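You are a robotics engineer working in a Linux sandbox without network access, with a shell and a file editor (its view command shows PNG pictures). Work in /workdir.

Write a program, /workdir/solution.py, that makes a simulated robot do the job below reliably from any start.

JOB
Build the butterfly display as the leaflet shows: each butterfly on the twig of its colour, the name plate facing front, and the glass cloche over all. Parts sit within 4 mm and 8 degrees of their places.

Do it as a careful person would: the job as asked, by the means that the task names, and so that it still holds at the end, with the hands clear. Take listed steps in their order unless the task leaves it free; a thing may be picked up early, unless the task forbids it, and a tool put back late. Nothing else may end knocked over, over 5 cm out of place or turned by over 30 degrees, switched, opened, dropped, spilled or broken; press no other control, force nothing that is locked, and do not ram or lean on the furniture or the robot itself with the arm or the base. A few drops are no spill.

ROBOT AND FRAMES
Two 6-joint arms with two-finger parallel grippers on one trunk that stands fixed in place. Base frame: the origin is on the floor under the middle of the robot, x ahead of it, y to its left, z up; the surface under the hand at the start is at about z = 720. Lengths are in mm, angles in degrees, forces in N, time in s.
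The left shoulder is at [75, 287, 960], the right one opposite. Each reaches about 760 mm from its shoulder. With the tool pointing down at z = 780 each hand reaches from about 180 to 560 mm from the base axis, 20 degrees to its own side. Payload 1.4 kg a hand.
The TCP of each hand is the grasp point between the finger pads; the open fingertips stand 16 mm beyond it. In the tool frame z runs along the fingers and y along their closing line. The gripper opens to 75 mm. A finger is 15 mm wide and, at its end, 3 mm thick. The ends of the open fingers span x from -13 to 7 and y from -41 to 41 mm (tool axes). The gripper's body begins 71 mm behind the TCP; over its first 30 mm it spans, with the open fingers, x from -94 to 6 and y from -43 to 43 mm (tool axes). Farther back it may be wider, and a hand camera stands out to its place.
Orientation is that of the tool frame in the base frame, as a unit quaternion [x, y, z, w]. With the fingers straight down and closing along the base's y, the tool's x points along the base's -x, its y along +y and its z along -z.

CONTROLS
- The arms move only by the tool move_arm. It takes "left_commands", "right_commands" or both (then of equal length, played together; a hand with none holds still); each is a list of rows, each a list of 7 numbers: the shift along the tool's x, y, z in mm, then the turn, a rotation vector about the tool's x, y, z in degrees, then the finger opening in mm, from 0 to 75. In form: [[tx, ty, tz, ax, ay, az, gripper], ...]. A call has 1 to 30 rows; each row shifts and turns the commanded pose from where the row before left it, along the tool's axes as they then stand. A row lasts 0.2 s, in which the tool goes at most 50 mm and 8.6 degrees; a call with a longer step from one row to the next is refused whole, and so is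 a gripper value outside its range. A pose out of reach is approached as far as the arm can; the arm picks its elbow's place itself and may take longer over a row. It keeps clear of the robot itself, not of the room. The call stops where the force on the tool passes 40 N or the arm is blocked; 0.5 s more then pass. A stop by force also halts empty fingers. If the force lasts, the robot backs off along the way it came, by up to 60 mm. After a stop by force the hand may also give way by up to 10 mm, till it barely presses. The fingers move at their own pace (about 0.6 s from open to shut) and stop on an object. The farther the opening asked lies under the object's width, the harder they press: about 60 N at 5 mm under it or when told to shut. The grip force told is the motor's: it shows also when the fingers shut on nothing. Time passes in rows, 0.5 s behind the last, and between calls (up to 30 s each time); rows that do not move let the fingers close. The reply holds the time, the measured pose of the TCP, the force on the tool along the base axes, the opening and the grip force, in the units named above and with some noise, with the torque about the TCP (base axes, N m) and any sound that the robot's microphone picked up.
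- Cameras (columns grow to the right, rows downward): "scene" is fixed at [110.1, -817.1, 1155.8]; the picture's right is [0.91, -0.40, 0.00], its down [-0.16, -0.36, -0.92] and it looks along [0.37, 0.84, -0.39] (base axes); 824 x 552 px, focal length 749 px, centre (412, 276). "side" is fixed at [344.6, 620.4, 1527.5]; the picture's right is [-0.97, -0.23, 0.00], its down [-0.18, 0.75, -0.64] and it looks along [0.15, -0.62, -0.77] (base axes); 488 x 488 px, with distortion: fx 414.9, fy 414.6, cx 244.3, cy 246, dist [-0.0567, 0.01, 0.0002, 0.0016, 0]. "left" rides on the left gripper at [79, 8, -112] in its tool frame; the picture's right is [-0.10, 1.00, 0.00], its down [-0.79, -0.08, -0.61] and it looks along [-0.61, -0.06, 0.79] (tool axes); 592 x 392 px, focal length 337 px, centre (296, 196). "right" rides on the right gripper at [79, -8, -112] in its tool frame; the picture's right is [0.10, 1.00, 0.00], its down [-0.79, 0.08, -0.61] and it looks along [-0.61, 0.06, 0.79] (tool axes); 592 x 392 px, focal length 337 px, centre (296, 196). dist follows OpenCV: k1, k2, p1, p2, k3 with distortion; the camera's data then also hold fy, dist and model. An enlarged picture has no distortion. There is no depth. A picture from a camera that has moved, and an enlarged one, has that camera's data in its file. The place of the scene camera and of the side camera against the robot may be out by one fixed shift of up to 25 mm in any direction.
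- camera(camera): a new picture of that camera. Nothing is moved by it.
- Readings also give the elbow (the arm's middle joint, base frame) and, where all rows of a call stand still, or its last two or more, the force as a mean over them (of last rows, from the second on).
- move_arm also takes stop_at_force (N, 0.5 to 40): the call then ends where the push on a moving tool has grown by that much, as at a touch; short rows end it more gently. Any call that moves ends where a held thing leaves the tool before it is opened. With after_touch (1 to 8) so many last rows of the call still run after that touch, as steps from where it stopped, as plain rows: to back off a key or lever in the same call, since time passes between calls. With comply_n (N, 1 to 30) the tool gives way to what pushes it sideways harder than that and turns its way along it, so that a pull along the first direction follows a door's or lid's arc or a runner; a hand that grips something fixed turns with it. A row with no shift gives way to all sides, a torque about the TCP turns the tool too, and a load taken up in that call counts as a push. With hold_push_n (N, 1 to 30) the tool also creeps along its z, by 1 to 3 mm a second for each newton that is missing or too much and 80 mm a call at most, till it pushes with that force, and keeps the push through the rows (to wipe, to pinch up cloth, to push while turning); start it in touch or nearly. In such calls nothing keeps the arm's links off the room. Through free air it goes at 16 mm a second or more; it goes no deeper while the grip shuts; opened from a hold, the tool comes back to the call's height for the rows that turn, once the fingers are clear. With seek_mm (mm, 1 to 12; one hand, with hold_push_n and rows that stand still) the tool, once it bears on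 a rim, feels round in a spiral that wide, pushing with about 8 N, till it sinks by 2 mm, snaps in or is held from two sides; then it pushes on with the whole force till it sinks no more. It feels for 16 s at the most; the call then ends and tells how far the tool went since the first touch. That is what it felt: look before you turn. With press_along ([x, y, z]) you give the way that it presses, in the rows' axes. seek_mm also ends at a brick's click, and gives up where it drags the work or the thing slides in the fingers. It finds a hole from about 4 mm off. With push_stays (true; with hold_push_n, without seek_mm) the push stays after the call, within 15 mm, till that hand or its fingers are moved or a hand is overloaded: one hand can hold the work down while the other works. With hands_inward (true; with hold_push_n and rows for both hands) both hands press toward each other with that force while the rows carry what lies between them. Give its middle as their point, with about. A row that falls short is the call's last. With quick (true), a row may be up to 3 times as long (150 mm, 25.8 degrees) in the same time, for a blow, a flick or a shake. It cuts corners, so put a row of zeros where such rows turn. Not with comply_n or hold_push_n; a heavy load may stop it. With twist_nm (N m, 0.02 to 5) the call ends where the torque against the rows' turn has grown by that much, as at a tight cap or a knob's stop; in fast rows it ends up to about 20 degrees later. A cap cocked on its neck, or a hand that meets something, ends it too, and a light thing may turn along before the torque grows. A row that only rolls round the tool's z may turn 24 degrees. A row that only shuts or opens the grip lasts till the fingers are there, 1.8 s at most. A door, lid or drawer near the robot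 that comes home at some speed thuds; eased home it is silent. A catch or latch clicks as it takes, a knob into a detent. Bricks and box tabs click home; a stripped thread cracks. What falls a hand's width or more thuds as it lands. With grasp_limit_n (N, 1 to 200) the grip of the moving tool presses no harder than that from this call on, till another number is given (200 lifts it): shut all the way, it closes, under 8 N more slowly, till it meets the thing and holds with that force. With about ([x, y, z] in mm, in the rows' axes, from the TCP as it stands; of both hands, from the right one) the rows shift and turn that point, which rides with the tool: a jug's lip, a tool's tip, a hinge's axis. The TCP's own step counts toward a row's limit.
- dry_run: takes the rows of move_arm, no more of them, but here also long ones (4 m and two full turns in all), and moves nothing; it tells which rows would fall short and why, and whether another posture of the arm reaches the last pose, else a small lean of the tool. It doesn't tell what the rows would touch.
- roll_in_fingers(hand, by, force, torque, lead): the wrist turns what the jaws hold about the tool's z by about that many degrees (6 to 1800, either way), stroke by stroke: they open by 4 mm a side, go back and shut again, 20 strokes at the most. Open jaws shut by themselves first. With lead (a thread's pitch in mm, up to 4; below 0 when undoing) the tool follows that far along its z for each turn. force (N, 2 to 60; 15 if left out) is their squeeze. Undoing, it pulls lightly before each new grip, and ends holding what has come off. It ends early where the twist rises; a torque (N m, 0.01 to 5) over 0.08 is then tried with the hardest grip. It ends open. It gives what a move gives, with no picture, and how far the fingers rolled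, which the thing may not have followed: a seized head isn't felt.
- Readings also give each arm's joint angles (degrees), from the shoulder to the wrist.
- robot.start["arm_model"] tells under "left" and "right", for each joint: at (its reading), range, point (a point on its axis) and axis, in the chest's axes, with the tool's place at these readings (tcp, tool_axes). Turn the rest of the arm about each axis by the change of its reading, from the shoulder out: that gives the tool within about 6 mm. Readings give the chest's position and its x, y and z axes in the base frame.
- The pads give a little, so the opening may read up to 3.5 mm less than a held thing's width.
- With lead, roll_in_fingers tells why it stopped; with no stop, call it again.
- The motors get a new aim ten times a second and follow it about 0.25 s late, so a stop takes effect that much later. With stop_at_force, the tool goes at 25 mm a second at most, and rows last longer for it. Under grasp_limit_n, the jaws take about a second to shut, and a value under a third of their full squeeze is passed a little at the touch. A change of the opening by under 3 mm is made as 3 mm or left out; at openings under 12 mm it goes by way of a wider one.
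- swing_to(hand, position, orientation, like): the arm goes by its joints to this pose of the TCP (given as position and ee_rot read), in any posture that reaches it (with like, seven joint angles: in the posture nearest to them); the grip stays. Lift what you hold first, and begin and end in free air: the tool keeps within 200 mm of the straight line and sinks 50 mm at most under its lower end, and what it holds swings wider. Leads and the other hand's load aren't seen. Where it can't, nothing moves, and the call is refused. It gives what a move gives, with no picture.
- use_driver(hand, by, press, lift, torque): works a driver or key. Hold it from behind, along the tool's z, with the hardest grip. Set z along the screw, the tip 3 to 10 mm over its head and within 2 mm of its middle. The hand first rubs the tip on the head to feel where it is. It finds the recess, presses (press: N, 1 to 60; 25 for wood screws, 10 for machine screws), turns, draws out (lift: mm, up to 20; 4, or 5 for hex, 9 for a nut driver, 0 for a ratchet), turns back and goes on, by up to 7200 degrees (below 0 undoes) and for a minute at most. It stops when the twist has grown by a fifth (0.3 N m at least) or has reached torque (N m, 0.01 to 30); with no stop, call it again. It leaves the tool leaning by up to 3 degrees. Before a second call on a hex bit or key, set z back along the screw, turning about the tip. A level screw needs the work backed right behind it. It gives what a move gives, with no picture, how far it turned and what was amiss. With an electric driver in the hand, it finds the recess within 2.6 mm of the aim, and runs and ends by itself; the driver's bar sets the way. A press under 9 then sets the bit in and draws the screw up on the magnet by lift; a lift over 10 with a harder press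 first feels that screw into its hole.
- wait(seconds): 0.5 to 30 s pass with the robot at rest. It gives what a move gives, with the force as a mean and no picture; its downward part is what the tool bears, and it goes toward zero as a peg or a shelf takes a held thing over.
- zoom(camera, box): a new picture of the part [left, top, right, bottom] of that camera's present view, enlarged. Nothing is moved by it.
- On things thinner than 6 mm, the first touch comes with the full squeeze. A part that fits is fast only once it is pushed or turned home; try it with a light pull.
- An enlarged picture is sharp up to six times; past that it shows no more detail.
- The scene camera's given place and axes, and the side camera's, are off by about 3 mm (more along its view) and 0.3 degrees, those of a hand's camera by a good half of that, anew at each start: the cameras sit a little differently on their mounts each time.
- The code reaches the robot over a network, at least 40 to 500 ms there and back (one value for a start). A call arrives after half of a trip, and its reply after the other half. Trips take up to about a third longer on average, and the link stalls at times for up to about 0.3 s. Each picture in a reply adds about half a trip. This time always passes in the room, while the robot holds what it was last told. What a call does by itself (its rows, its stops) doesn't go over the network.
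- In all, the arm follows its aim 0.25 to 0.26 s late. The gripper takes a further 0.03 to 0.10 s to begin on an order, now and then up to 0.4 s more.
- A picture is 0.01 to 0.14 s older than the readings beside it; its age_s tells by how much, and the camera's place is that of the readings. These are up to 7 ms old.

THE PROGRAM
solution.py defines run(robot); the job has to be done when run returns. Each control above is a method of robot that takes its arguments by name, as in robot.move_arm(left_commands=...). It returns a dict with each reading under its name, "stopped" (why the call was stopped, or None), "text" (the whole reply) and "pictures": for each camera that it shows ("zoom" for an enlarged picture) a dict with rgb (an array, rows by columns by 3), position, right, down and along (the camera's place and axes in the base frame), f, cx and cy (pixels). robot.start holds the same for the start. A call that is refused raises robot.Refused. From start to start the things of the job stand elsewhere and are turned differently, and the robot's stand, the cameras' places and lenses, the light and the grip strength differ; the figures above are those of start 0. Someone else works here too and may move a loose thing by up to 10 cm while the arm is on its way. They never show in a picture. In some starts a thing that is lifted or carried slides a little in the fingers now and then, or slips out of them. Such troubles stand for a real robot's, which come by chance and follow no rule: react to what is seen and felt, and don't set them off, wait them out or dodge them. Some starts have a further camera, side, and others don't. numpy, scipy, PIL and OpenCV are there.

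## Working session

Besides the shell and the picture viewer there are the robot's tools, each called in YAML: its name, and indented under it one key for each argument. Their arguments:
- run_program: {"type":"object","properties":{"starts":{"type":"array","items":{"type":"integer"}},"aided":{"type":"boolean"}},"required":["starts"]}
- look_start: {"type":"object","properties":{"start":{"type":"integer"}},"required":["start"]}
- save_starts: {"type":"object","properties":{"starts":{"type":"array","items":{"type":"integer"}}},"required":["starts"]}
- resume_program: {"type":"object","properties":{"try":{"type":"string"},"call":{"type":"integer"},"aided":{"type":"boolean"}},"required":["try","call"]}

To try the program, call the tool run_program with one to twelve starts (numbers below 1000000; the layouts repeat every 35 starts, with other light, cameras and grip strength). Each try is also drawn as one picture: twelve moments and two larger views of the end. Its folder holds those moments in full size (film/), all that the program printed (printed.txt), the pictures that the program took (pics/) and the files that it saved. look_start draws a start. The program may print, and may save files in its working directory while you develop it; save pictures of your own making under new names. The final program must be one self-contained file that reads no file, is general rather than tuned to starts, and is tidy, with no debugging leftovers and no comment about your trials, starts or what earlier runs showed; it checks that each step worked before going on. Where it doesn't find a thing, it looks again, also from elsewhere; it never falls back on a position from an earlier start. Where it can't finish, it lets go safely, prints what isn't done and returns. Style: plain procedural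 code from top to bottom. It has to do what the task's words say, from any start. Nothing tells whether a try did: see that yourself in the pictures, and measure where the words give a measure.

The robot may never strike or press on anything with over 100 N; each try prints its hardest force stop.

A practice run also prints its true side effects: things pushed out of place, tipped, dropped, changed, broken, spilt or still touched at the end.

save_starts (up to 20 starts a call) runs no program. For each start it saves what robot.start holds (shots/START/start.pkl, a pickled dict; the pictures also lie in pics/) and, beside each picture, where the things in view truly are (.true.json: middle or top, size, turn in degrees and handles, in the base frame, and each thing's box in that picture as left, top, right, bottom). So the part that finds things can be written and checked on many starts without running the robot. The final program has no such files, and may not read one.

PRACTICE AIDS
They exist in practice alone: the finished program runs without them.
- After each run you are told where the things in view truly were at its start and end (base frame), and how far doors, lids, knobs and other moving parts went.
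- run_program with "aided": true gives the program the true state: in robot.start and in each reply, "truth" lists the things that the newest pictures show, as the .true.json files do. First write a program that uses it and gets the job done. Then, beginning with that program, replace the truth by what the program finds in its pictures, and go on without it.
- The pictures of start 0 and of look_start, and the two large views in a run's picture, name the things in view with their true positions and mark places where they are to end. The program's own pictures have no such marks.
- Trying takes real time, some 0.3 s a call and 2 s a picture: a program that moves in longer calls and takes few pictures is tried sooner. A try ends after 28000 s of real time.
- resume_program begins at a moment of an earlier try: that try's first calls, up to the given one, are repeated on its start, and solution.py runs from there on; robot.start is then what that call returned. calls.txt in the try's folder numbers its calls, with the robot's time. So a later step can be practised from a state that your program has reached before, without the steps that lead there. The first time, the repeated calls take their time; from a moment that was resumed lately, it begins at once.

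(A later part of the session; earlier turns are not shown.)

```bash
cd /workdir && export OMP_NUM_THREADS=1 OPENBLAS_NUM_THREADS=1; (python3 bo2.py 21/18 20/7 > v/o1.txt 2>&1 &  python3 bo2.py 21/0 21/13 20/15 > v/o2.txt 2>&1; wait); cat v/o1.txt v/o2.txt | grep -v "lower  dev [01]\|fir co dev [01]" | cut -c1-100
```

```text
21/18 505 white butterfly TROUBLE it does not sit in the fingers as expected
21/18 122 fir co dev 8.8 part 43/61 14/43 host 174/180 238/250 drift [-1. -0. -0.] tilt 0
21/18 161 snail dev 2.2 part 66/98 53/63 host 232/240 198/222 drift [ 1.  2. -0.] tilt 0
21/18 264 name p dev 3.4 part 50/57 103/139 host 89/92 83/110 drift [ 2. -2.  2.] tilt 0
21/18 268 name p dev 1.4 part 53/63 84/136 host 41/92 76/109 drift [-2.  2. -1.] tilt 0
21/18 343 name p dev 2.2 part 33/36 86/94 host 75/81 69/78 drift [ 1. -2.  2.] tilt 0
21/18 428 lower  dev 4.2 part 233/401 217/333 host 31/37 37/103 drift [-1. -0. -1.] tilt 0
21/18 499 white  dev 4.7 part 114/160 81/101 host 202/267 341/414 drift [-13.   7.  -2.] tilt 1
21/18 511 white  dev 3.8 part 127/156 27/59 host 181/228 252/303 drift [-3.  1.  3.] tilt 0
21/18 517 white  dev 4.4 part 124/158 29/59 host 193/225 271/305 drift [-3.  1.  3.] tilt 0
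21/18 520 white  dev 3.9 part 124/159 31/58 host 188/221 254/303 drift [-3.  1.  3.] tilt 0
21/18 548 white  dev 2.9 part 115/163 28/54 host 337/385 213/241 drift [-1. -0.  3.] tilt 0
21/18 552 white  dev 1.1 part 121/157 28/62 host 308/372 196/231 drift [-0. -1.  2.] tilt 0
21/18 571 white  dev 5.7 part 131/151 129/154 host 311/375 201/224 drift [-0. -0.  3.] tilt 0
21/18 580 white  dev 3.2 part 115/158 60/87 host 193/245 288/353 drift [-16.   9.  -2.] tilt 1
21/18 601 white  dev 2.8 part 127/163 54/87 host 228/263 215/307 drift [-9.  3. -0.] tilt 0
21/18 71 t 0.4
20/7 120 fir co dev 2.0 part 55/60 50/61 host 121/121 251/265 drift [-0. -0. -0.] tilt 0
20/7 228 snail dev 2.7 part 71/75 22/33 host 197/202 124/125 drift [1. 1. 0.] tilt 0
20/7 318 name p dev 7.8 part 30/34 71/84 host 71/72 91/96 drift [-0. -0.  0.] tilt 0
20/7 520 green  dev 0.1 part 118/130 10/12 host 207/222 205/262 drift [ 0. -0.  0.] tilt 1
20/7 555 orange dev 4.0 part 94/137 23/25 host 110/135 214/263 drift [ 0.  0. -0.] tilt 0
20/7 110 t 0.3
21/0 393 white  dev 3.6 part 125/139 105/119 host 248/263 264/287 drift [ 1. -1. -0.] tilt 1
21/0 403 white  dev 2.4 part 132/140 99/114 host 214/222 256/288 drift [ 1. -0. -0.] tilt 1
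21/0 409 white  dev 2.7 part 131/141 90/109 host 225/238 262/287 drift [ 1. -1. -0.] tilt 1
21/0 415 white  dev 3.0 part 130/141 95/117 host 230/246 257/290 drift [ 1. -0. -0.] tilt 1
21/0 428 white  dev 2.7 part 131/139 101/110 host 239/269 271/318 drift [ 2. -1. -2.] tilt 6
21/0 492 white  dev 2.0 part 147/153 67/80 host 210/226 245/272 drift [1. 0. 0.] tilt 1
21/0 90 t 0.3
21/13 116 fir co dev 2.4 part 54/56 38/38 host 148/148 126/127 drift [ 1. -1. -0.] tilt 0
21/13 146 snail dev 2.2 part 48/48 47/71 host 116/116 213/216 drift [-0.  3. -1.] tilt 0
21/13 151 snail dev 2.8 part 43/43 55/74 host 86/86 206/210 drift [ 0.  4. -2.] tilt 0
21/13 176 snail dev 6.5 part 19/34 33/36 host 142/152 147/153 drift [-5. -2. -1.] tilt 0
21/13 188 snail dev 7.8 part 46/48 0/0 host 112/113 138/149 drift [-4. -1. -1.] tilt 0
21/13 193 snail dev 6.6 part 48/48 4/5 host 104/111 83/102 drift [-4. -2. -1.] tilt 0
21/13 198 snail dev 3.0 part 46/46 0/0 host 104/111 71/93 drift [-4. -1. -1.] tilt 0
21/13 278 toadst dev 2.1 part 38/41 11/11 host 51/60 45/47 drift [ 1. -0.  1.] tilt 0
21/13 548 orange dev 1.8 part 92/130 5/6 host 84/102 210/269 drift [-0.  0.  0.] tilt 0
21/13 551 orange dev 1.3 part 102/127 12/13 host 83/101 211/248 drift [ 0. -1.  0.] tilt 1
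21/13 590 upper  dev 0.6 part 159/228 169/249 host 0/0 256/318 drift [-0.  0.  0.] tilt 0
21/13 594 upper  dev 0.7 part 165/237 258/345 host 0/0 246/297 drift [-0. -0.  0.] tilt 0
21/13 611 upper  dev 0.6 part 142/201 284/353 host 25/28 221/257 drift [ 1.  1. -2.] tilt 0
21/13 697 yellow dev 2.2 part 94/133 84/115 host 111/125 337/402 drift [-0. -0.  1.] tilt 0
21/13 703 yellow dev 2.2 part 93/127 76/94 host 114/130 339/414 drift [-1.  2.  0.] tilt 0
21/13 80 t 0.3
20/15 236 snail dev 0.1 part 75/97 29/59 host 243/252 236/237 drift [-0.  0. -0.] tilt 0
20/15 298 toadst dev 1.2 part 54/73 60/70 host 15/22 130/147 drift [-0.  0. -0.] tilt 0
20/15 301 toadst dev 0.8 part 47/58 53/59 host 13/22 119/130 drift [ 0.  0. -0.] tilt 0
20/15 439 blue b dev 0.4 part 121/124 13/13 host 209/229 223/253 drift [1. 1. 0.] tilt 1
20/15 527 green  dev 2.1 part 116/137 110/146 host 294/340 276/309 drift [-0. -1.  0.] tilt 1
20/15 577 orange dev 2.3 part 100/133 12/29 host 108/132 214/265 drift [ 0. -0.  0.] tilt 1
20/15 590 orange dev 6.9 part 107/150 8/11 host 135/154 211/256 drift [ 0. -0.  1.] tilt 0
20/15 594 orange dev 1.2 part 96/135 5/14 host 98/124 181/243 drift [ 1. -1.  1.] tilt 0
20/15 597 orange dev 0.9 part 94/128 5/6 host 84/106 180/222 drift [0. 1. 1.] tilt 1
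20/15 662 fir co dev 2.9 part 71/71 36/62 host 41/57 86/91 drift [1. 0. 0.] tilt 0
20/15 677 fir co dev 2.2 part 66/76 36/58 host 25/33 79/83 drift [0. 0. 0.] tilt 0
20/15 746 fir co dev 3.0 part 41/43 26/61 host 6/11 84/88 drift [-0.  1.  0.] tilt 0
20/15 754 fir co dev 3.9 part 26/27 8/15 host 7/14 47/60 drift [-0. -0. -0.] tilt 0
20/15 82 t 0.3
```

```bash
cd /workdir && ls && wc -l src/*.py
```

```text
__pycache__
bo.py
bo2.py
br.py
build.py
cal0.pkl
cal0.py
cal0w.pkl
cfit.py
col.py
dev_extra.py
dev_tail.py
devlib.py
dry.py
e1.py
e2.py
e3.py
ed.py
ed6.pkl
ed_.py
ev.py
exp1.py
gather.py
kin.pkl
kin.py
kin2.py
kin3.py
lag.py
lag2.py
lag3.py
lag4.py
lag5.py
lag6.py
lag7.py
layouts.py
lg.sh
lg2.sh
lib.py
meas.py
mont.py
mv.py
mvs.py
pics
pk.py
pl.py
pl2.py
plan.py
plot.py
prof.py
reach.py
recal.py
runs
sb.py
sfm.py
sfm6.pkl
sh.py
shots
sight.py
sk.py
solution.py
src
src_020
src_021
start0
sz.py
t.py
t2.py
v
weak.py
   229 src/a_geometry.py
   223 src/b_shapes.py
   314 src/c_vision.py
   248 src/d_motion.py
   160 src/e_looking.py
   336 src/f_finding.py
   223 src/g_planning.py
   365 src/h_handling.py
    76 src/z_main.py
  2174 total
```

```bash
cd /workdir && cat src/a_geometry.py src/b_shapes.py src/c_vision.py
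```

```text
"""Builds the butterfly display: ornaments and name plate, lower branch, four
butterflies, upper branch, five butterflies, glass cloche.

Lengths are in mm and angles in degrees. Poses are 4x4 matrices in the table
frame: its origin is the middle of the moss as first seen, x points away from
the name plate's slot and z up.
"""
import itertools

import cv2
import numpy as np
from scipy.spatial import ConvexHull, cKDTree
from scipy.spatial.transform import Rotation

HANDS = ("left", "right")
OTHER = {"left": "right", "right": "left"}
UP = np.array([0.0, 0.0, 1.0])
MOSS_HEIGHT, TRAY, TABLE = 765.0, -36.0, -45.0


class Trouble(Exception):
    """A step did not work; the text says how."""


class HostMissing(Trouble):
    """What a part is to go into is not where it was."""


# ---------------------------------------------------------------- geometry

def turn(vector):
    return Rotation.from_rotvec(np.radians(vector)).as_matrix()


def turn_of(matrix):
    return np.degrees(Rotation.from_matrix(matrix[..., :3, :3]).as_rotvec())


def frame(rotation=np.eye(3), position=(0, 0, 0)):
    rotation, position = np.asarray(rotation), np.asarray(position)
    shape = np.broadcast_shapes(rotation.shape[:-2], position.shape[:-1])
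    pose = np.zeros(shape + (4, 4))
    pose[..., :3, :3], pose[..., :3, 3], pose[..., 3, 3] = rotation, position, 1
    return pose


def shift(*position):
    return frame(position=position if len(position) == 3 else position[0])


def spin(axis, angle):
    """Pose turned about coordinate axis 0, 1 or 2; angle may be an array."""
    angle = np.radians(angle)
    pose = np.tile(np.eye(4), np.shape(angle) + (1, 1))
    a, b = (axis + 1) % 3, (axis + 2) % 3
    pose[..., a, a] = pose[..., b, b] = np.cos(angle)
    pose[..., b, a] = np.sin(angle)
    pose[..., a, b] = -np.sin(angle)
    return pose


def twist(vector):
    return frame(turn(vector[3:6]), vector[:3])


def inv(pose):
    return np.linalg.inv(pose)


def apply(pose, points):
    return np.asarray(points, float) @ pose[:3, :3].T + pose[:3, 3]


def norm(vectors):
    return np.sqrt(np.einsum("...i,...i", vectors, vectors))


def unit(vectors):
    return vectors / np.maximum(norm(vectors), 1e-9)[..., None]


def tilt_of(pose):
    return np.degrees(np.arccos(np.clip(pose[..., 2, 2], -1, 1)))


def heading(vector):
    return np.degrees(np.arctan2(vector[1], vector[0]))


def wrap(angle):
    return (angle + 180) % 360 - 180


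def swing(start, end):
    """The least rotation that takes one direction to another."""
    axis = np.cross(start, end) + [1e-9, 0, 0]
    angle = np.degrees(np.arctan2(norm(axis), np.sum(start * end, axis=-1)))
    return turn(unit(axis) * angle[..., None])


def between(start, end, share):
    rotation = start[:3, :3] @ turn(turn_of(inv(start) @ end) * share)
    return frame(rotation, start[:3, 3] + share * (end[:3, 3] - start[:3, 3]))


def pointing(yaw, pitch=0.0, roll=0.0):
    """Tool axes with the fingers down, then pitched toward the heading yaw."""
    return spin(2, yaw) @ spin(1, -np.asarray(pitch)) @ spin(0, roll) @ spin(1, 180)


def least_squares(residuals, start, rounds, soft):
    """Gauss-Newton fit that discounts residuals beyond soft after two rounds."""
    values = np.array(start, float)
    for index in range(rounds):
        now = residuals(values)
        slopes = np.array([(residuals(values + step) - now) * 1e3
                           for step in np.eye(len(values)) * 1e-3])
        weights = 1 / (1 + (now / soft) ** 2 * (index > 1))
        values -= np.linalg.solve(slopes * weights @ slopes.T, slopes @ (weights * now))
    return values


# -------------------------------------------------------------- kinematics

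SHOULDER = {"left": (60, 300, 960.1), "right": (60, -300, 960.1)}
WRIST_TO_TOOL = shift(166.3, 0, -44) @ spin(1, 90)
STRAIGHT_ELBOW = 13.8
JOINT_LOW = np.array([-110, -88, 2, -88, -88, -118])
JOINT_HIGH = np.array([110, 118, 175, 88, 88, 118])
LINK_MASSES = ((1, 1.5, (0, 0, 132)), (2, 1.0, (122, 0, 30)), (3, 0.45, (74, 0, 40)),
               (4, 0.4, (35, 0, 0)), (6, 0.6, (-40, 0, -90)))
JOINT_FLEX = np.array([0, 0.04, 0.02, 0.36, 0.7, 0])
JOINT_PLAY = np.array([0, 0.1, 0, 0.08, 0.08, 0.04])
FIRST_JOINT_PLAY = 0.1
MOTOR_GIVE = np.array([0, 0.72, 0.72, 5.7, 5.7, 0])
# how far friction holds each motor back, and how fast that builds up when the joint turns round
FRICTION_LAG = np.array([0.1, 0.32, 0.14, 0.1, 0.15, 0.1])
FRICTION_RATE = np.array([0.8, 3.5, 1.2, 0.8, 1.1, 1.1])


def links(hand, joints):
    """Frames of the six links and of the tool, in the robot's frame."""
    q = np.moveaxis(np.asarray(joints, float), -1, 0)
    steps = [shift(SHOULDER[hand]) @ spin(2, q[0]), shift(20, 0, 0) @ spin(1, q[1]),
             shift(0, 0, 264) @ spin(1, q[2] - 90), shift(245, 0, 60) @ spin(1, q[3]),
             shift(74, 0, 0) @ spin(2, q[4]), spin(0, q[5]), WRIST_TO_TOOL]
    return list(itertools.accumulate(steps, np.matmul))


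def joints_for(hand, poses):
    """Elbow-up joint angles for tool poses in the robot's frame; NaN beyond reach."""
    wrist = poses @ inv(WRIST_TO_TOOL)
    x, y, z = np.moveaxis(wrist[..., :3, 3] - SHOULDER[hand], -1, 0)
    first = np.degrees(np.arctan2(y, x))
    local = spin(2, -first) @ wrist
    fifth = np.degrees(np.arcsin(np.clip(local[..., 1, 0], -1, 1)))
    sixth = np.degrees(np.arctan2(-local[..., 1, 2], local[..., 1, 1]))
    dip = np.arctan2(-local[..., 2, 0], local[..., 0, 0])
    dip = np.where(dip < -np.pi / 2, dip + 2 * np.pi, dip)
    out, up = np.hypot(x, y) - 20 - 74 * np.cos(dip), z + 74 * np.sin(dip)
    span, forearm = np.hypot(out, up), np.hypot(245, 60)
    with np.errstate(invalid="ignore"):
        at_shoulder = np.arccos((264 ** 2 + span ** 2 - forearm ** 2) / (2 * 264 * span))
        at_elbow = np.arccos((264 ** 2 + forearm ** 2 - span ** 2) / (2 * 264 * forearm))
    second = np.degrees(np.arctan2(out, up) - at_shoulder)
    third = 180 - np.degrees(at_elbow - np.arctan2(60, 245))
    fourth = np.degrees(dip) - second - third + 90
    return np.stack([first, second, third, fourth, fifth, sixth], axis=-1)


def joint_room(joints):
    """Degrees to the nearest joint limit; the elbow ends where the arm is straight."""
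    room = np.minimum(joints - JOINT_LOW, JOINT_HIGH - joints).min(axis=-1)
    return np.nan_to_num(np.minimum(room, (joints[..., 2] - 24) / 3), nan=-99)


def torques_of(hand, joints, masses):
    """The torques in N m that (link, kg, place) masses put on the joints."""
    frames = links(hand, joints)
    torques = np.zeros(np.shape(joints))
    for link, mass, middle in masses:
        place = frames[link] @ np.r_[middle, 1]
        for joint, axis in enumerate((2, 1, 1, 1, 2, 0)[:link + 1]):
            arm, way = place - frames[joint][..., 3], frames[joint][..., axis]
            lever = arm[..., 0] * way[..., 1] - arm[..., 1] * way[..., 0]
            torques[..., joint] += lever * mass * 0.00981
    return torques


def sag(hand, joints, load):
    """How far the links hang below the motors' angles under their weight and a load (kg)."""
    torques = torques_of(hand, joints, LINK_MASSES + ((6, load, (0, 0, 0)),))
    return JOINT_FLEX * torques + JOINT_PLAY * np.tanh(torques / 0.05)


def give(arm, joints):
    """How far the soft motors yield to the arm's load."""
    return MOTOR_GIVE * torques_of(arm["hand"], joints, [(6, arm["load"], (0, 0, 9))])


def shortfall(arm, joints):
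    """What an almost straight arm loses of the lead that its tool has over the readings."""
    first, bend = np.radians(joints[..., 0]), np.radians(joints[..., 2] - STRAIGHT_ELBOW)
    outward = np.abs(arm["lead"][0] * np.cos(first) + arm["lead"][1] * np.sin(first))
    kept = np.clip(22.5 * np.sin(bend) / (outward + 1e-6), 0, 1)
    return np.multiply.outer(1 - kept, np.r_[arm["lead"], 0])


def true_tool(arm, joints):
    """Where the tool truly is in the table frame at these motor angles."""
    bent = joints + arm["offsets"] + sag(arm["hand"], joints, arm["load"])
    bent[..., 0] += arm["play"]
    return arm["mount"] @ shift(-shortfall(arm, joints)) @ links(arm["hand"], bent)[-1]


def rough_joints(arm, poses, rounds=3):
    """Motor angles for tool poses of the table frame, leaving out the sag."""
    poses, short = inv(arm["mount"]) @ poses, np.zeros(3)
    for _ in range(rounds):
        joints = joints_for(arm["hand"], shift(short) @ poses) - arm["offsets"]
        short = shortfall(arm, joints)
    return joints


def motor_joints(arm, pose):
    """The motor angles that bring the tool to this pose of the table frame."""
    joints = rough_joints(arm, pose, 10)
    joints[0] -= arm["play"]
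    return joints - sag(arm["hand"], joints, arm["load"])


# ------------------------------------------------------------------ shapes

def thinned(points, spacing):
    """Indices of about one point for each cube of that size."""
    return np.unique(np.round(points[:, :3] / spacing), axis=0, return_index=True)[1]


def solid(points, colour=None, spacing=2.0, rough=0.0):
    """A convex piece with its planes and with samples of its edges and its skin.

    rough tells by how many mm the real outline may differ from the piece's.
    """
    hull = ConvexHull(points)
    edges, skin = [], []
    for face, corners in enumerate(hull.simplices):
        normal, (a, b, c) = hull.equations[face, :3], hull.points[corners]
        count = int(max(norm(b - a), norm(c - a)) / spacing * 1.5) + 2
        u, v = np.array(np.triu_indices(count + 1)) / count
        spots = a + np.outer(u, b - a) + np.outer(1 - v, c - a)
        skin.append(np.c_[spots, np.tile(normal, (len(spots), 1))])
        for corner, other in enumerate(hull.neighbors[face]):
            beside = hull.equations[other, :3]
            if other > face and normal @ beside < 0.9999:
                start, end = hull.points[np.delete(corners, corner)]
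                count = int(norm(end - start) / spacing) + 1
                edges += [np.r_[start + (end - start) * share, unit(end - start), normal, beside]
                          for share in (np.arange(count) + 0.5) / count]
    skin, corners = np.concatenate(skin), hull.points[hull.vertices]
    middle = (corners.min(axis=0) + corners.max(axis=0)) / 2
    return dict(planes=np.unique(hull.equations.round(4), axis=0), corners=corners,
                middle=np.r_[middle, 1], size=norm(corners - middle).max(), colour=colour, rough=rough,
                edges=np.array(edges), skin=skin[thinned(skin, spacing)])


def ring(radius, height, at=(0, 0), sides=24):
    angles = np.arange(sides) * 2 * np.pi / sides
    return np.c_[at[0] + radius * np.cos(angles), at[1] + radius * np.sin(angles),
                 np.full(sides, height)]


def lathe(profile, colour=None, at=(0, 0), sides=24, spacing=2.0, rough=0.0):
    """A round piece from (radius, height) pairs."""
    return solid(np.concatenate([ring(*step, at, sides) for step in profile]), colour, spacing, rough)


def disc(radius, height, colour, at=(0, 0)):
    return lathe([(radius, height - 0.03), (radius, height + 0.03)], colour, at)


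def box(xs, ys, zs, colour=None, spacing=2.0):
    return solid(list(itertools.product(xs, ys, zs)), colour, spacing)


def slot(x, y, z, half_x, half_y):
    return box((x - half_x, x + half_x), (y - half_y, y + half_y), (z - 0.03, z + 0.03), "hole")


def prism(outline, heights, colour):
    return solid([(*corner, height) for corner in outline for height in heights], colour)


def depth_in(piece, points):
    """How far points lie inside a piece; below zero they lie outside."""
    return -(points @ piece["planes"][:, :3].T + piece["planes"][:, 3]).max(axis=1)


def shape(pieces):
    """Joins pieces and keeps the samples that no other piece covers."""
    joined = dict(pieces=pieces)
    for kind, cover in (("edges", 0.1), ("skin", 0.01)):
        samples = np.concatenate([piece[kind] for piece in pieces])
        owner = np.repeat(np.arange(len(pieces)), [len(piece[kind]) for piece in pieces])
        bare = np.max([depth_in(piece, samples[:, :3]) for piece in pieces], axis=0) < cover
        joined[kind], joined[kind + "_owner"] = samples[bare], owner[bare]
    joined["colours"] = np.array([piece["colour"] or "" for piece in pieces])
    joined["rough"] = np.array([piece["rough"] if piece["colour"] else np.inf for piece in pieces])
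    corners = np.concatenate([piece["corners"] for piece in pieces])
    joined["middle"] = (corners.min(axis=0) + corners.max(axis=0)) / 2
    joined["radius"] = norm(corners - joined["middle"]).max()
    joined["hull"] = solid(corners[thinned(corners, 3)], spacing=50)
    joined["cloud"] = joined["skin"][thinned(joined["skin"], 2.5 + joined["radius"] / 150), :3]
    return joined


def key_outline(half):
    """The branches' pegs and sockets: a square with two corners cut off."""
    return np.array([(1, 1), (1, -1), (-0.29, -1), (-1, -0.29), (-1, 0.29), (-0.29, 1)]) * half


def polar(radius, angle):
    return radius * np.array([np.cos(np.radians(angle)), np.sin(np.radians(angle))])


LOWER_SLEEVES = {"green": (48, -32, 46.8), "white": (48, 32, 46.8),
                 "orange": (52, -90, 46.8), "blue": (52, 90, 46.8)}
UPPER_SLEEVES = {"purple": (0, 0, 70), "teal": (40, -58, 50.4), "pink": (40, 58, 50.4),
                 "red": (40, -132, 50.4), "yellow": (40, 132, 50.4)}
RINGS = {"fir cone": (-34, -43), "toadstool": (-34, 43), "snail": (-34, 0)}
SLOT_X, TRUNK_X = -59.55, 4.0


def branch_shape(trunk, sleeves):
    pieces = trunk + [prism(key_outline(6.5), (0, 12.5), "wood")]
    for colour, (radius, angle, top) in sleeves.items():
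        at = polar(radius, angle)
        pieces += [lathe([(6.1, top - 12), (6.1, top)], colour, at),
                   disc(2.4, top, "hole", at),
                   lathe([(5.9, top - 15.5), (5.9, top - 12)], None, at, 12)]
        if radius:
            joints = [apply(spin(2, angle) @ shift(out, 0, height) @ spin(1, 70), ring(size, 0, sides=10))
                      for out, height, size in ((8, top - 26, 5.3), (radius / 2 + 3, top - 21.5, 4.5),
                                                (radius, top - 13, 3.4))]
            pieces += [solid(np.r_[joints[0], joints[1]], "twig", 3, 0.8),
                       solid(np.r_[joints[1], joints[2]], "twig", 3, 0.8)]
    return shape(pieces)


def butterfly_shape(colour):
    fore = [(1, 39.4), (1, 41.5), (12.1, 57.2), (15.5, 56.7), (18.7, 55), (21, 52.2), (22.2, 48.5),
            (21.8, 45), (20.3, 41.8), (17.8, 39.3)]
    hind = [(1, 41), (2.6, 28.5), (6.5, 27.4), (10.3, 28.3), (13.3, 30.5), (15.2, 33.7), (15.4, 37),
            (14.3, 41)]
    patch = [(2, 36), (4, 30.5), (9, 31), (16.5, 43), (17, 49), (11, 52.5), (2, 41.5)]
    pieces = [lathe([(6, 12), (6, 21.5), (2.7, 25.5)], "brown"),
              lathe([(1.3, 0), (2, 3), (2, 12.5)], "pin", sides=12, spacing=1),
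              lathe([(0.9, 25), (1.7, 43), (1.1, 48.3)], "black", sides=8, rough=0.2)]
    for side in (-1, 1):
        for corners, half, shade, rough in ((fore, 0.35, "wing", 0.4), (hind, 0.2, "wing", 0.4),
< truncated lines 360-499 >
...((pixels > border) & (pixels < size - 1 - border)).all(axis=-1)


def sample(image, pixels):
    """The image's values at an array of rows by columns of pixel positions."""
    return cv2.remap(image, pixels.astype(np.float32), None, cv2.INTER_LINEAR,
                     borderMode=cv2.BORDER_REPLICATE)


def brush(picture, size):
    """A round kernel about size mm across."""
    return cv2.getStructuringElement(cv2.MORPH_ELLIPSE, (int(size * picture["scale"] / 2) * 2 + 3,) * 2)


def rim_lines(picture):
    """Thin lines that are greener than what lies beside them, as the edge of the glass is."""
    green = cv2.GaussianBlur(picture["log"][..., 1] - picture["log"][..., 0], (0, 0), 0.8)
    return np.tanh(np.maximum(cv2.morphologyEx(green, cv2.MORPH_TOPHAT, brush(picture, 7)) - 0.025, 0) / 0.08)


def mottled(picture, image):
    """The broad and mottled patches of an image, with their gaps filled."""
    shade, size = np.uint8(np.clip(picture["log"][..., 0] * 70 + 230, 0, 255)), len(brush(picture, 4))
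    mottle = cv2.blur(np.float32(cv2.absdiff(shade, cv2.medianBlur(shade, size)).clip(0, 6)), (size, size))
    image = cv2.morphologyEx(image, cv2.MORPH_CLOSE, brush(picture, 0.6)) * np.clip(mottle - 1.3, 0, 1)
    return cv2.morphologyEx(image, cv2.MORPH_OPEN, brush(picture, 3))


def colour_map(picture, colour, blur=0):
    """For each pixel, from 0 to 255, how well it matches a colour; the latest maps are kept."""
    maps = picture["maps"]
    if (colour, blur) in maps:
        image = maps.pop((colour, blur))
    elif blur:
        image = cv2.blur(colour_map(picture, colour), (2 * blur + 1, 2 * blur + 1))
    elif colour == "rim":
        image = np.uint8(255 * rim_lines(picture))
    else:
        hue, saturation, value = cv2.split(cv2.cvtColor(np.exp(picture["log"]) - DIMMEST, cv2.COLOR_RGB2HSV))
        middle, width, pale, deep, dark, bright = COLOURS[colour]
        misses = [(np.abs(wrap(hue - middle)) - width) / (0.5 * width), (pale - saturation) / 0.08,
                  (saturation - deep) / 0.08, (dark - value) / 0.07, (np.minimum(value, 1) - bright) / 0.12]
        image = np.clip(1 - np.max(misses, axis=0), 0, 1)
        image = np.uint8(255 * (mottled(picture, image) if colour == "scales" else image))
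    if len(maps) > 18:
        del maps[next(iter(maps))]
    maps[colour, blur] = image
    return image


def likeness(picture, colour, pixels, blur=0):
    """From 0 to 1, how well the picture matches a colour at these pixels."""
    return sample(colour_map(picture, colour, blur), pixels) / 255


def hidden(eye, points, blockers):
    """Which points cannot be seen from the eye because of (piece, pose) blockers."""
    blocked = np.zeros(len(points), bool)
    balls = np.array([pose @ piece["middle"] for piece, pose in blockers]).reshape(-1, 4)[:, :3] - eye
    sizes = np.array([piece["size"] for piece, _ in blockers])
    along = unit(points - eye) @ balls.T
    crossed = (norm(balls) ** 2 - along ** 2 < sizes ** 2) & (along - sizes < norm(points - eye)[:, None])
    for index in np.flatnonzero(crossed.any(axis=0)):
        (piece, pose), near = blockers[index], np.flatnonzero(crossed[:, index] & ~blocked)
        normals = piece["planes"][:, :3] @ pose[:3, :3].T
        offsets = piece["planes"][:, 3] + 0.25 - normals @ pose[:3, 3]
        start, end = points[near] @ normals.T + offsets, normals @ eye + offsets
        share = start / (start - end + 1e-9)
        enters = np.where(start > 0, np.where(end > 0, 2, share), 0).max(axis=1)
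        leaves = np.where((start <= 0) & (end > 0), share, 1).min(axis=1)
        blocked[near] = enters < leaves
    return blocked


def unseen(picture, points, blockers):
    """Which points lie behind the blockers or the robot's hands in a picture."""
    fingers = [(piece, picture["pose"] @ place) for piece, place in picture["fingers"]]
    return hidden(picture["pose"][:3, 3], points, [*blockers, *fingers, *picture["other_arm"]])


def outline(picture, name, pose, blockers):
    """The visible silhouette samples of a shape's pieces: place, tangent, outward, piece."""
    model, eye = SHAPES[name], picture["pose"][:3, 3]
    edges, owners = model["edges"], model["edges_owner"]
    view = apply(inv(pose), eye) - edges[:, :3]
    first, second = np.sum(edges[:, 6:9] * view, axis=1), np.sum(edges[:, 9:] * view, axis=1)
    keep = np.flatnonzero((first * second < 0) & np.isfinite(model["rough"][owners]))
    keep = keep[inside(picture, project(picture, apply(pose, edges[keep, :3])))]
    keep = keep[~unseen(picture, apply(pose, edges[keep, :3]), placed_pieces(name, pose) + blockers)]
    outward = edges[keep, 6:9] * np.abs(second[keep, None]) + edges[keep, 9:] * np.abs(first[keep, None])
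    return edges[keep, :3], edges[keep, 3:6], unit(outward), owners[keep]


def find_edges(picture, points, tangents, outward, colours, reach):
    """Searches across each silhouette sample, reach mm each way, for the edge in the picture.

    Gives the normals of the planes through the eye and those edges, and their strengths.
    """
    eye, pixels = picture["pose"][:3, 3], project(picture, points)
    across = np.cross(tangents, points - eye)
    across = unit(across * np.sign(np.sum(across * outward, axis=1))[:, None])
    normals = unit(project(picture, points + 0.05 * across) - pixels)
    spans = np.clip(reach * picture["f"] / norm(points - eye), 2, 40)[:, None]
    steps = np.arange(-int(spans.max()) - 4, int(spans.max()) + 5)
    line = pixels[:, None] + steps[:, None] * normals[:, None]
    profile = sample(picture["log"], line)
    change = profile[:, 4:-2] - profile[:, 2:-4]
    grey = change.mean(axis=2)
    contrast = np.hypot(grey, 1.5 * norm(change - grey[..., None]))
    strength = np.zeros_like(contrast)
    for colour in set(colours):
        rows = colours == colour
        if colour == "hole":
            contrast[rows] = np.maximum(grey[rows], 0)
            match = 1.0
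        elif colour == "rim":
            contrast[rows] = likeness(picture, colour, line[rows], 1)[:, 3:-3] / 3
            match = 1.0
        elif colour == "knob":
            contrast[rows] = 2 * np.maximum(change[rows, :, 0] - change[rows, :, 1], 0)
            match = 1.0
        elif colour == "scales":
            like = likeness(picture, colour, line[rows], int(picture["scale"] / 2) + 1)
            contrast[rows] = np.maximum(like[:, :-6] - like[:, 6:], 0) ** 2
            match = 1.0
        else:
            like = likeness(picture, colour, line[rows])
            match = (0.2 + 0.8 * np.maximum(like[:, :-6], like[:, 1:-5])) * (1 - 0.6 * like[:, 6:])
        strength[rows] = match * contrast[rows] / (contrast[rows] + 0.15)
    before, at, after = contrast[:, :-2], contrast[:, 1:-1], contrast[:, 2:]
    strength = strength[:, 1:-1] * ((at >= before) & (at > after))
    strength *= np.abs(steps[4:-4]) <= spans
    best = np.arange(len(points)), (strength * (1 - 0.4 * (steps[4:-4] / spans) ** 2)).argmax(axis=1)
    fine = (before - after)[best] / np.minimum(2 * (before - 2 * at + after)[best], -1e-6)
    found = pixels + (steps[4:-4][best[1]] + np.clip(fine, -0.5, 0.5))[:, None] * normals
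    planes = unit(np.cross(rays(picture, found), tangents))
    return planes, strength[best] * inside(picture, found)


def moved(pose, step, centre):
    """The pose shifted and turned about a centre; step holds mm and degrees, table axes."""
    rotation = turn(step[..., 3:])
    return frame(rotation, centre - (rotation @ centre[..., None])[..., 0] + step[..., :3]) @ pose


def fit_edges(pictures, name, pose, doubt, blockers=(), reaches=NEAR, slack=(0.7, 0.12)):
    """Fits a thing's pose within its doubt, and the cameras' within their slack, to the edges seen.

    Doubt and slack are in mm and degrees. Gives the pose, the share of its outline
    that was found, the pictures with their new camera poses and the information matrix.
    """
    model, views = SHAPES[name], [dict(picture) for picture in pictures]
    prior = np.concatenate([np.repeat(each, 6 // len(each)) for each in [doubt] + [slack] * len(views)]) ** -2.0
    total = np.zeros(len(prior))
    for index, reach in enumerate(reaches):
        if index % 2 == 0:
            outlines = [outline(view, name, pose, list(blockers)) for view in views]
        found = {}
        for k, (view, (points, tangents, outward, owners)) in enumerate(zip(views, outlines), 1):
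            if len(points) > 3:
                planes, strength = find_edges(view, apply(pose, points), tangents @ pose[:3, :3].T,
                                              outward @ pose[:3, :3].T, model["colours"][owners],
                                              reach + model["rough"][owners])
                found[k] = points, planes @ view["pose"][:3, :3], strength, model["rough"][owners]
        for _ in range(3):
            centres = [apply(pose, model["middle"])] + [view["pose"][:3, 3] for view in views]
            matrix, vector, (good, count) = np.diag(prior), prior * total, np.zeros((2, len(views)))
            for k, (points, planes, strength, rough) in found.items():
                points, planes = apply(pose, points), planes @ views[k - 1]["pose"][:3, :3].T
                misses = np.sum(planes * (points - centres[k]), axis=1)
                grain = 0.2 + rough + 0.5 * norm(centres[0] - centres[k]) / views[k - 1]["f"]
                weights = strength / (1 + (misses / np.maximum(0.3 * reach, 0.6 * grain)) ** 2) / grain ** 2
                slopes = np.zeros((len(points), len(prior)))
                for mover, sign in ((0, 1), (k, -1)):
                    slopes[:, 6 * mover:6 * mover + 6] = sign * np.c_[
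                        planes, np.radians(np.cross(points - centres[mover], planes))]
                matrix, vector = matrix + slopes.T * weights @ slopes, vector + slopes.T @ (weights * misses)
                good[k - 1], count[k - 1] = np.sum((strength > 0.15) & (np.abs(misses) < 1.5 * grain)), len(points)
            steps = -np.linalg.solve(matrix, vector).reshape(-1, 6)
            total += steps.ravel()
            pose = moved(pose, steps[0], centres[0])
            for view, step, centre in zip(views, steps[1:], centres[1:]):
                view["pose"] = moved(view["pose"], step, centre)
    return dict(pose=pose, support=good.sum() / (count.sum() + 10), found=good, sought=count, pictures=views,
                information=matrix)


RANDOM = np.random.default_rng(0)
UNTELLING = (None, "hole", "pin", "twig", "wing", "knob")
FAINT = ("stem", "wood", "olive", "black")


def telling_spots(name):
    """Skin samples, about as many of each piece with a telling colour: place, normal, weight.

    An ornament also has spots round its body, which count against that colour.
    """
    model, chosen = SHAPES[name], []
    for index, piece in enumerate(model["pieces"]):
        if piece["colour"] not in UNTELLING:
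            own = RANDOM.permutation(np.flatnonzero(model["skin_owner"] == index))
            chosen += list(own[:100 if index == 0 else 25 if piece["colour"] in FAINT else 50])
    spots, colours = np.c_[model["skin"][chosen], np.ones(len(chosen))], model["colours"][model["skin_owner"][chosen]]
    halo = spots[:100 * (name in RINGS)] * (1, 1, 1, 1, 1, 1, -1)
    halo[:, :3] += 2.5 * halo[:, 3:6]
    return np.r_[spots, halo], np.r_[colours, colours[:len(halo)]]


SPOTS = {name: telling_spots(name) for name in SHAPES}
SPOTS["cloche"] = np.c_[ring(81.75, 0.5, sides=150), np.tile((0, 0, 1, 1), (150, 1))], np.full(150, "rim")


def spots_in_sight(picture, name, pose, blockers):
    """The spots that are in sight, and some beside the outline that count against a colour."""
    (spots, colours), eye = SPOTS[name], picture["pose"][:3, 3]
    seen = ~unseen(picture, apply(pose, spots[:, :3]), placed_pieces(name, pose) + blockers) & (spots[:, 6] > 0)
    points, _, outward, owners = outline(picture, name, pose, blockers)
    shades, view = SHAPES[name]["colours"][owners], unit(apply(inv(pose), eye) - points)
    outward = unit(outward - view * np.sum(outward * view, axis=1)[:, None])
    halo = RANDOM.permutation(np.flatnonzero(~np.isin(shades, [*UNTELLING[1:], "rim"])))[:seen.sum() // 3]
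    return (np.r_[spots[seen], np.c_[points + 2 * outward, outward, -np.ones(len(view))][halo]],
            np.r_[colours[seen], shades[halo]])


def colour_tallies(pictures, spot_sets, poses, blur):
    """For each colour and pose, how many spots agree with the pictures and how many are seen."""
    tallies, axes = {}, np.swapaxes(poses[:, :3, :3], 1, 2)
    for picture, (spots, colours) in zip(pictures, spot_sets):
        points = spots[:, :3] @ axes + poses[:, None, :3, 3]
        view, pixels = picture["pose"][:3, 3] - points, project(picture, points)
        facing = np.einsum("...i,...i", unit(view), spots[:, 3:6] @ axes)
        facing = np.where(spots[:, 6] > 0, 3 * facing, 2 - 5 * np.abs(facing))
        weights = spots[:, 6] * np.clip(facing, 0, 1) * inside(picture, pixels)
        size = int(blur * picture["f"] / norm(picture["pose"][:3, 3] - poses[0, :3, 3]))
        for colour in set(colours):
            rows = colours == colour
            agreed = likeness(picture, colour, pixels[:, rows], size) * weights[:, rows]
            counts = np.array([agreed, np.maximum(weights[:, rows], 0)]).sum(axis=2)
            tallies[colour] = tallies.get(colour, 0) + counts
    return tallies


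def colour_scores(pictures, spot_sets, poses, blur):
    """For each pose, up to 1, how well the colours in the pictures agree with the spots."""
    agreed, seen = sum(colour_tallies(pictures, spot_sets, poses, blur).values(), np.zeros((2, len(poses))))
    return agreed / (seen + 8)


def search(pictures, name, seeds, doubt, blockers=None, rounds=7, count=400):
    """Improves poses by trial: copies the best ones with ever smaller random changes.

    doubt gives the first changes in mm and degrees. With blockers the seeds lie
    close together, and only what is in sight at the first counts. Gives pose and score.
    """
    spot_sets = [SPOTS[name] if blockers is None else spots_in_sight(picture, name, seeds[0], blockers)
                 for picture in pictures]
    poses, spread = np.asarray(seeds), np.repeat(doubt, 6 // len(doubt))
    middle = np.r_[SHAPES[name]["middle"], 1]
    for index in range(rounds + 1):
        scores = colour_scores(pictures, spot_sets, poses, 2.0 if index < 4 else 0.7)
        if blockers is not None:
            strays = np.c_[((poses - seeds[0]) @ middle)[:, :3], turn_of(poses @ inv(seeds[0]))]
            scores -= 0.006 * norm(strays / spread) ** 2
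        best = poses[np.argsort(-scores)[:count // 16]]
        parents = best[RANDOM.integers(len(best), size=count)]
        steps = RANDOM.normal(size=(count, 6)) * spread * 0.7 ** index
        poses = np.concatenate([best, moved(parents, steps, (parents @ middle)[:, :3])])
    return best[0], scores.max()
```

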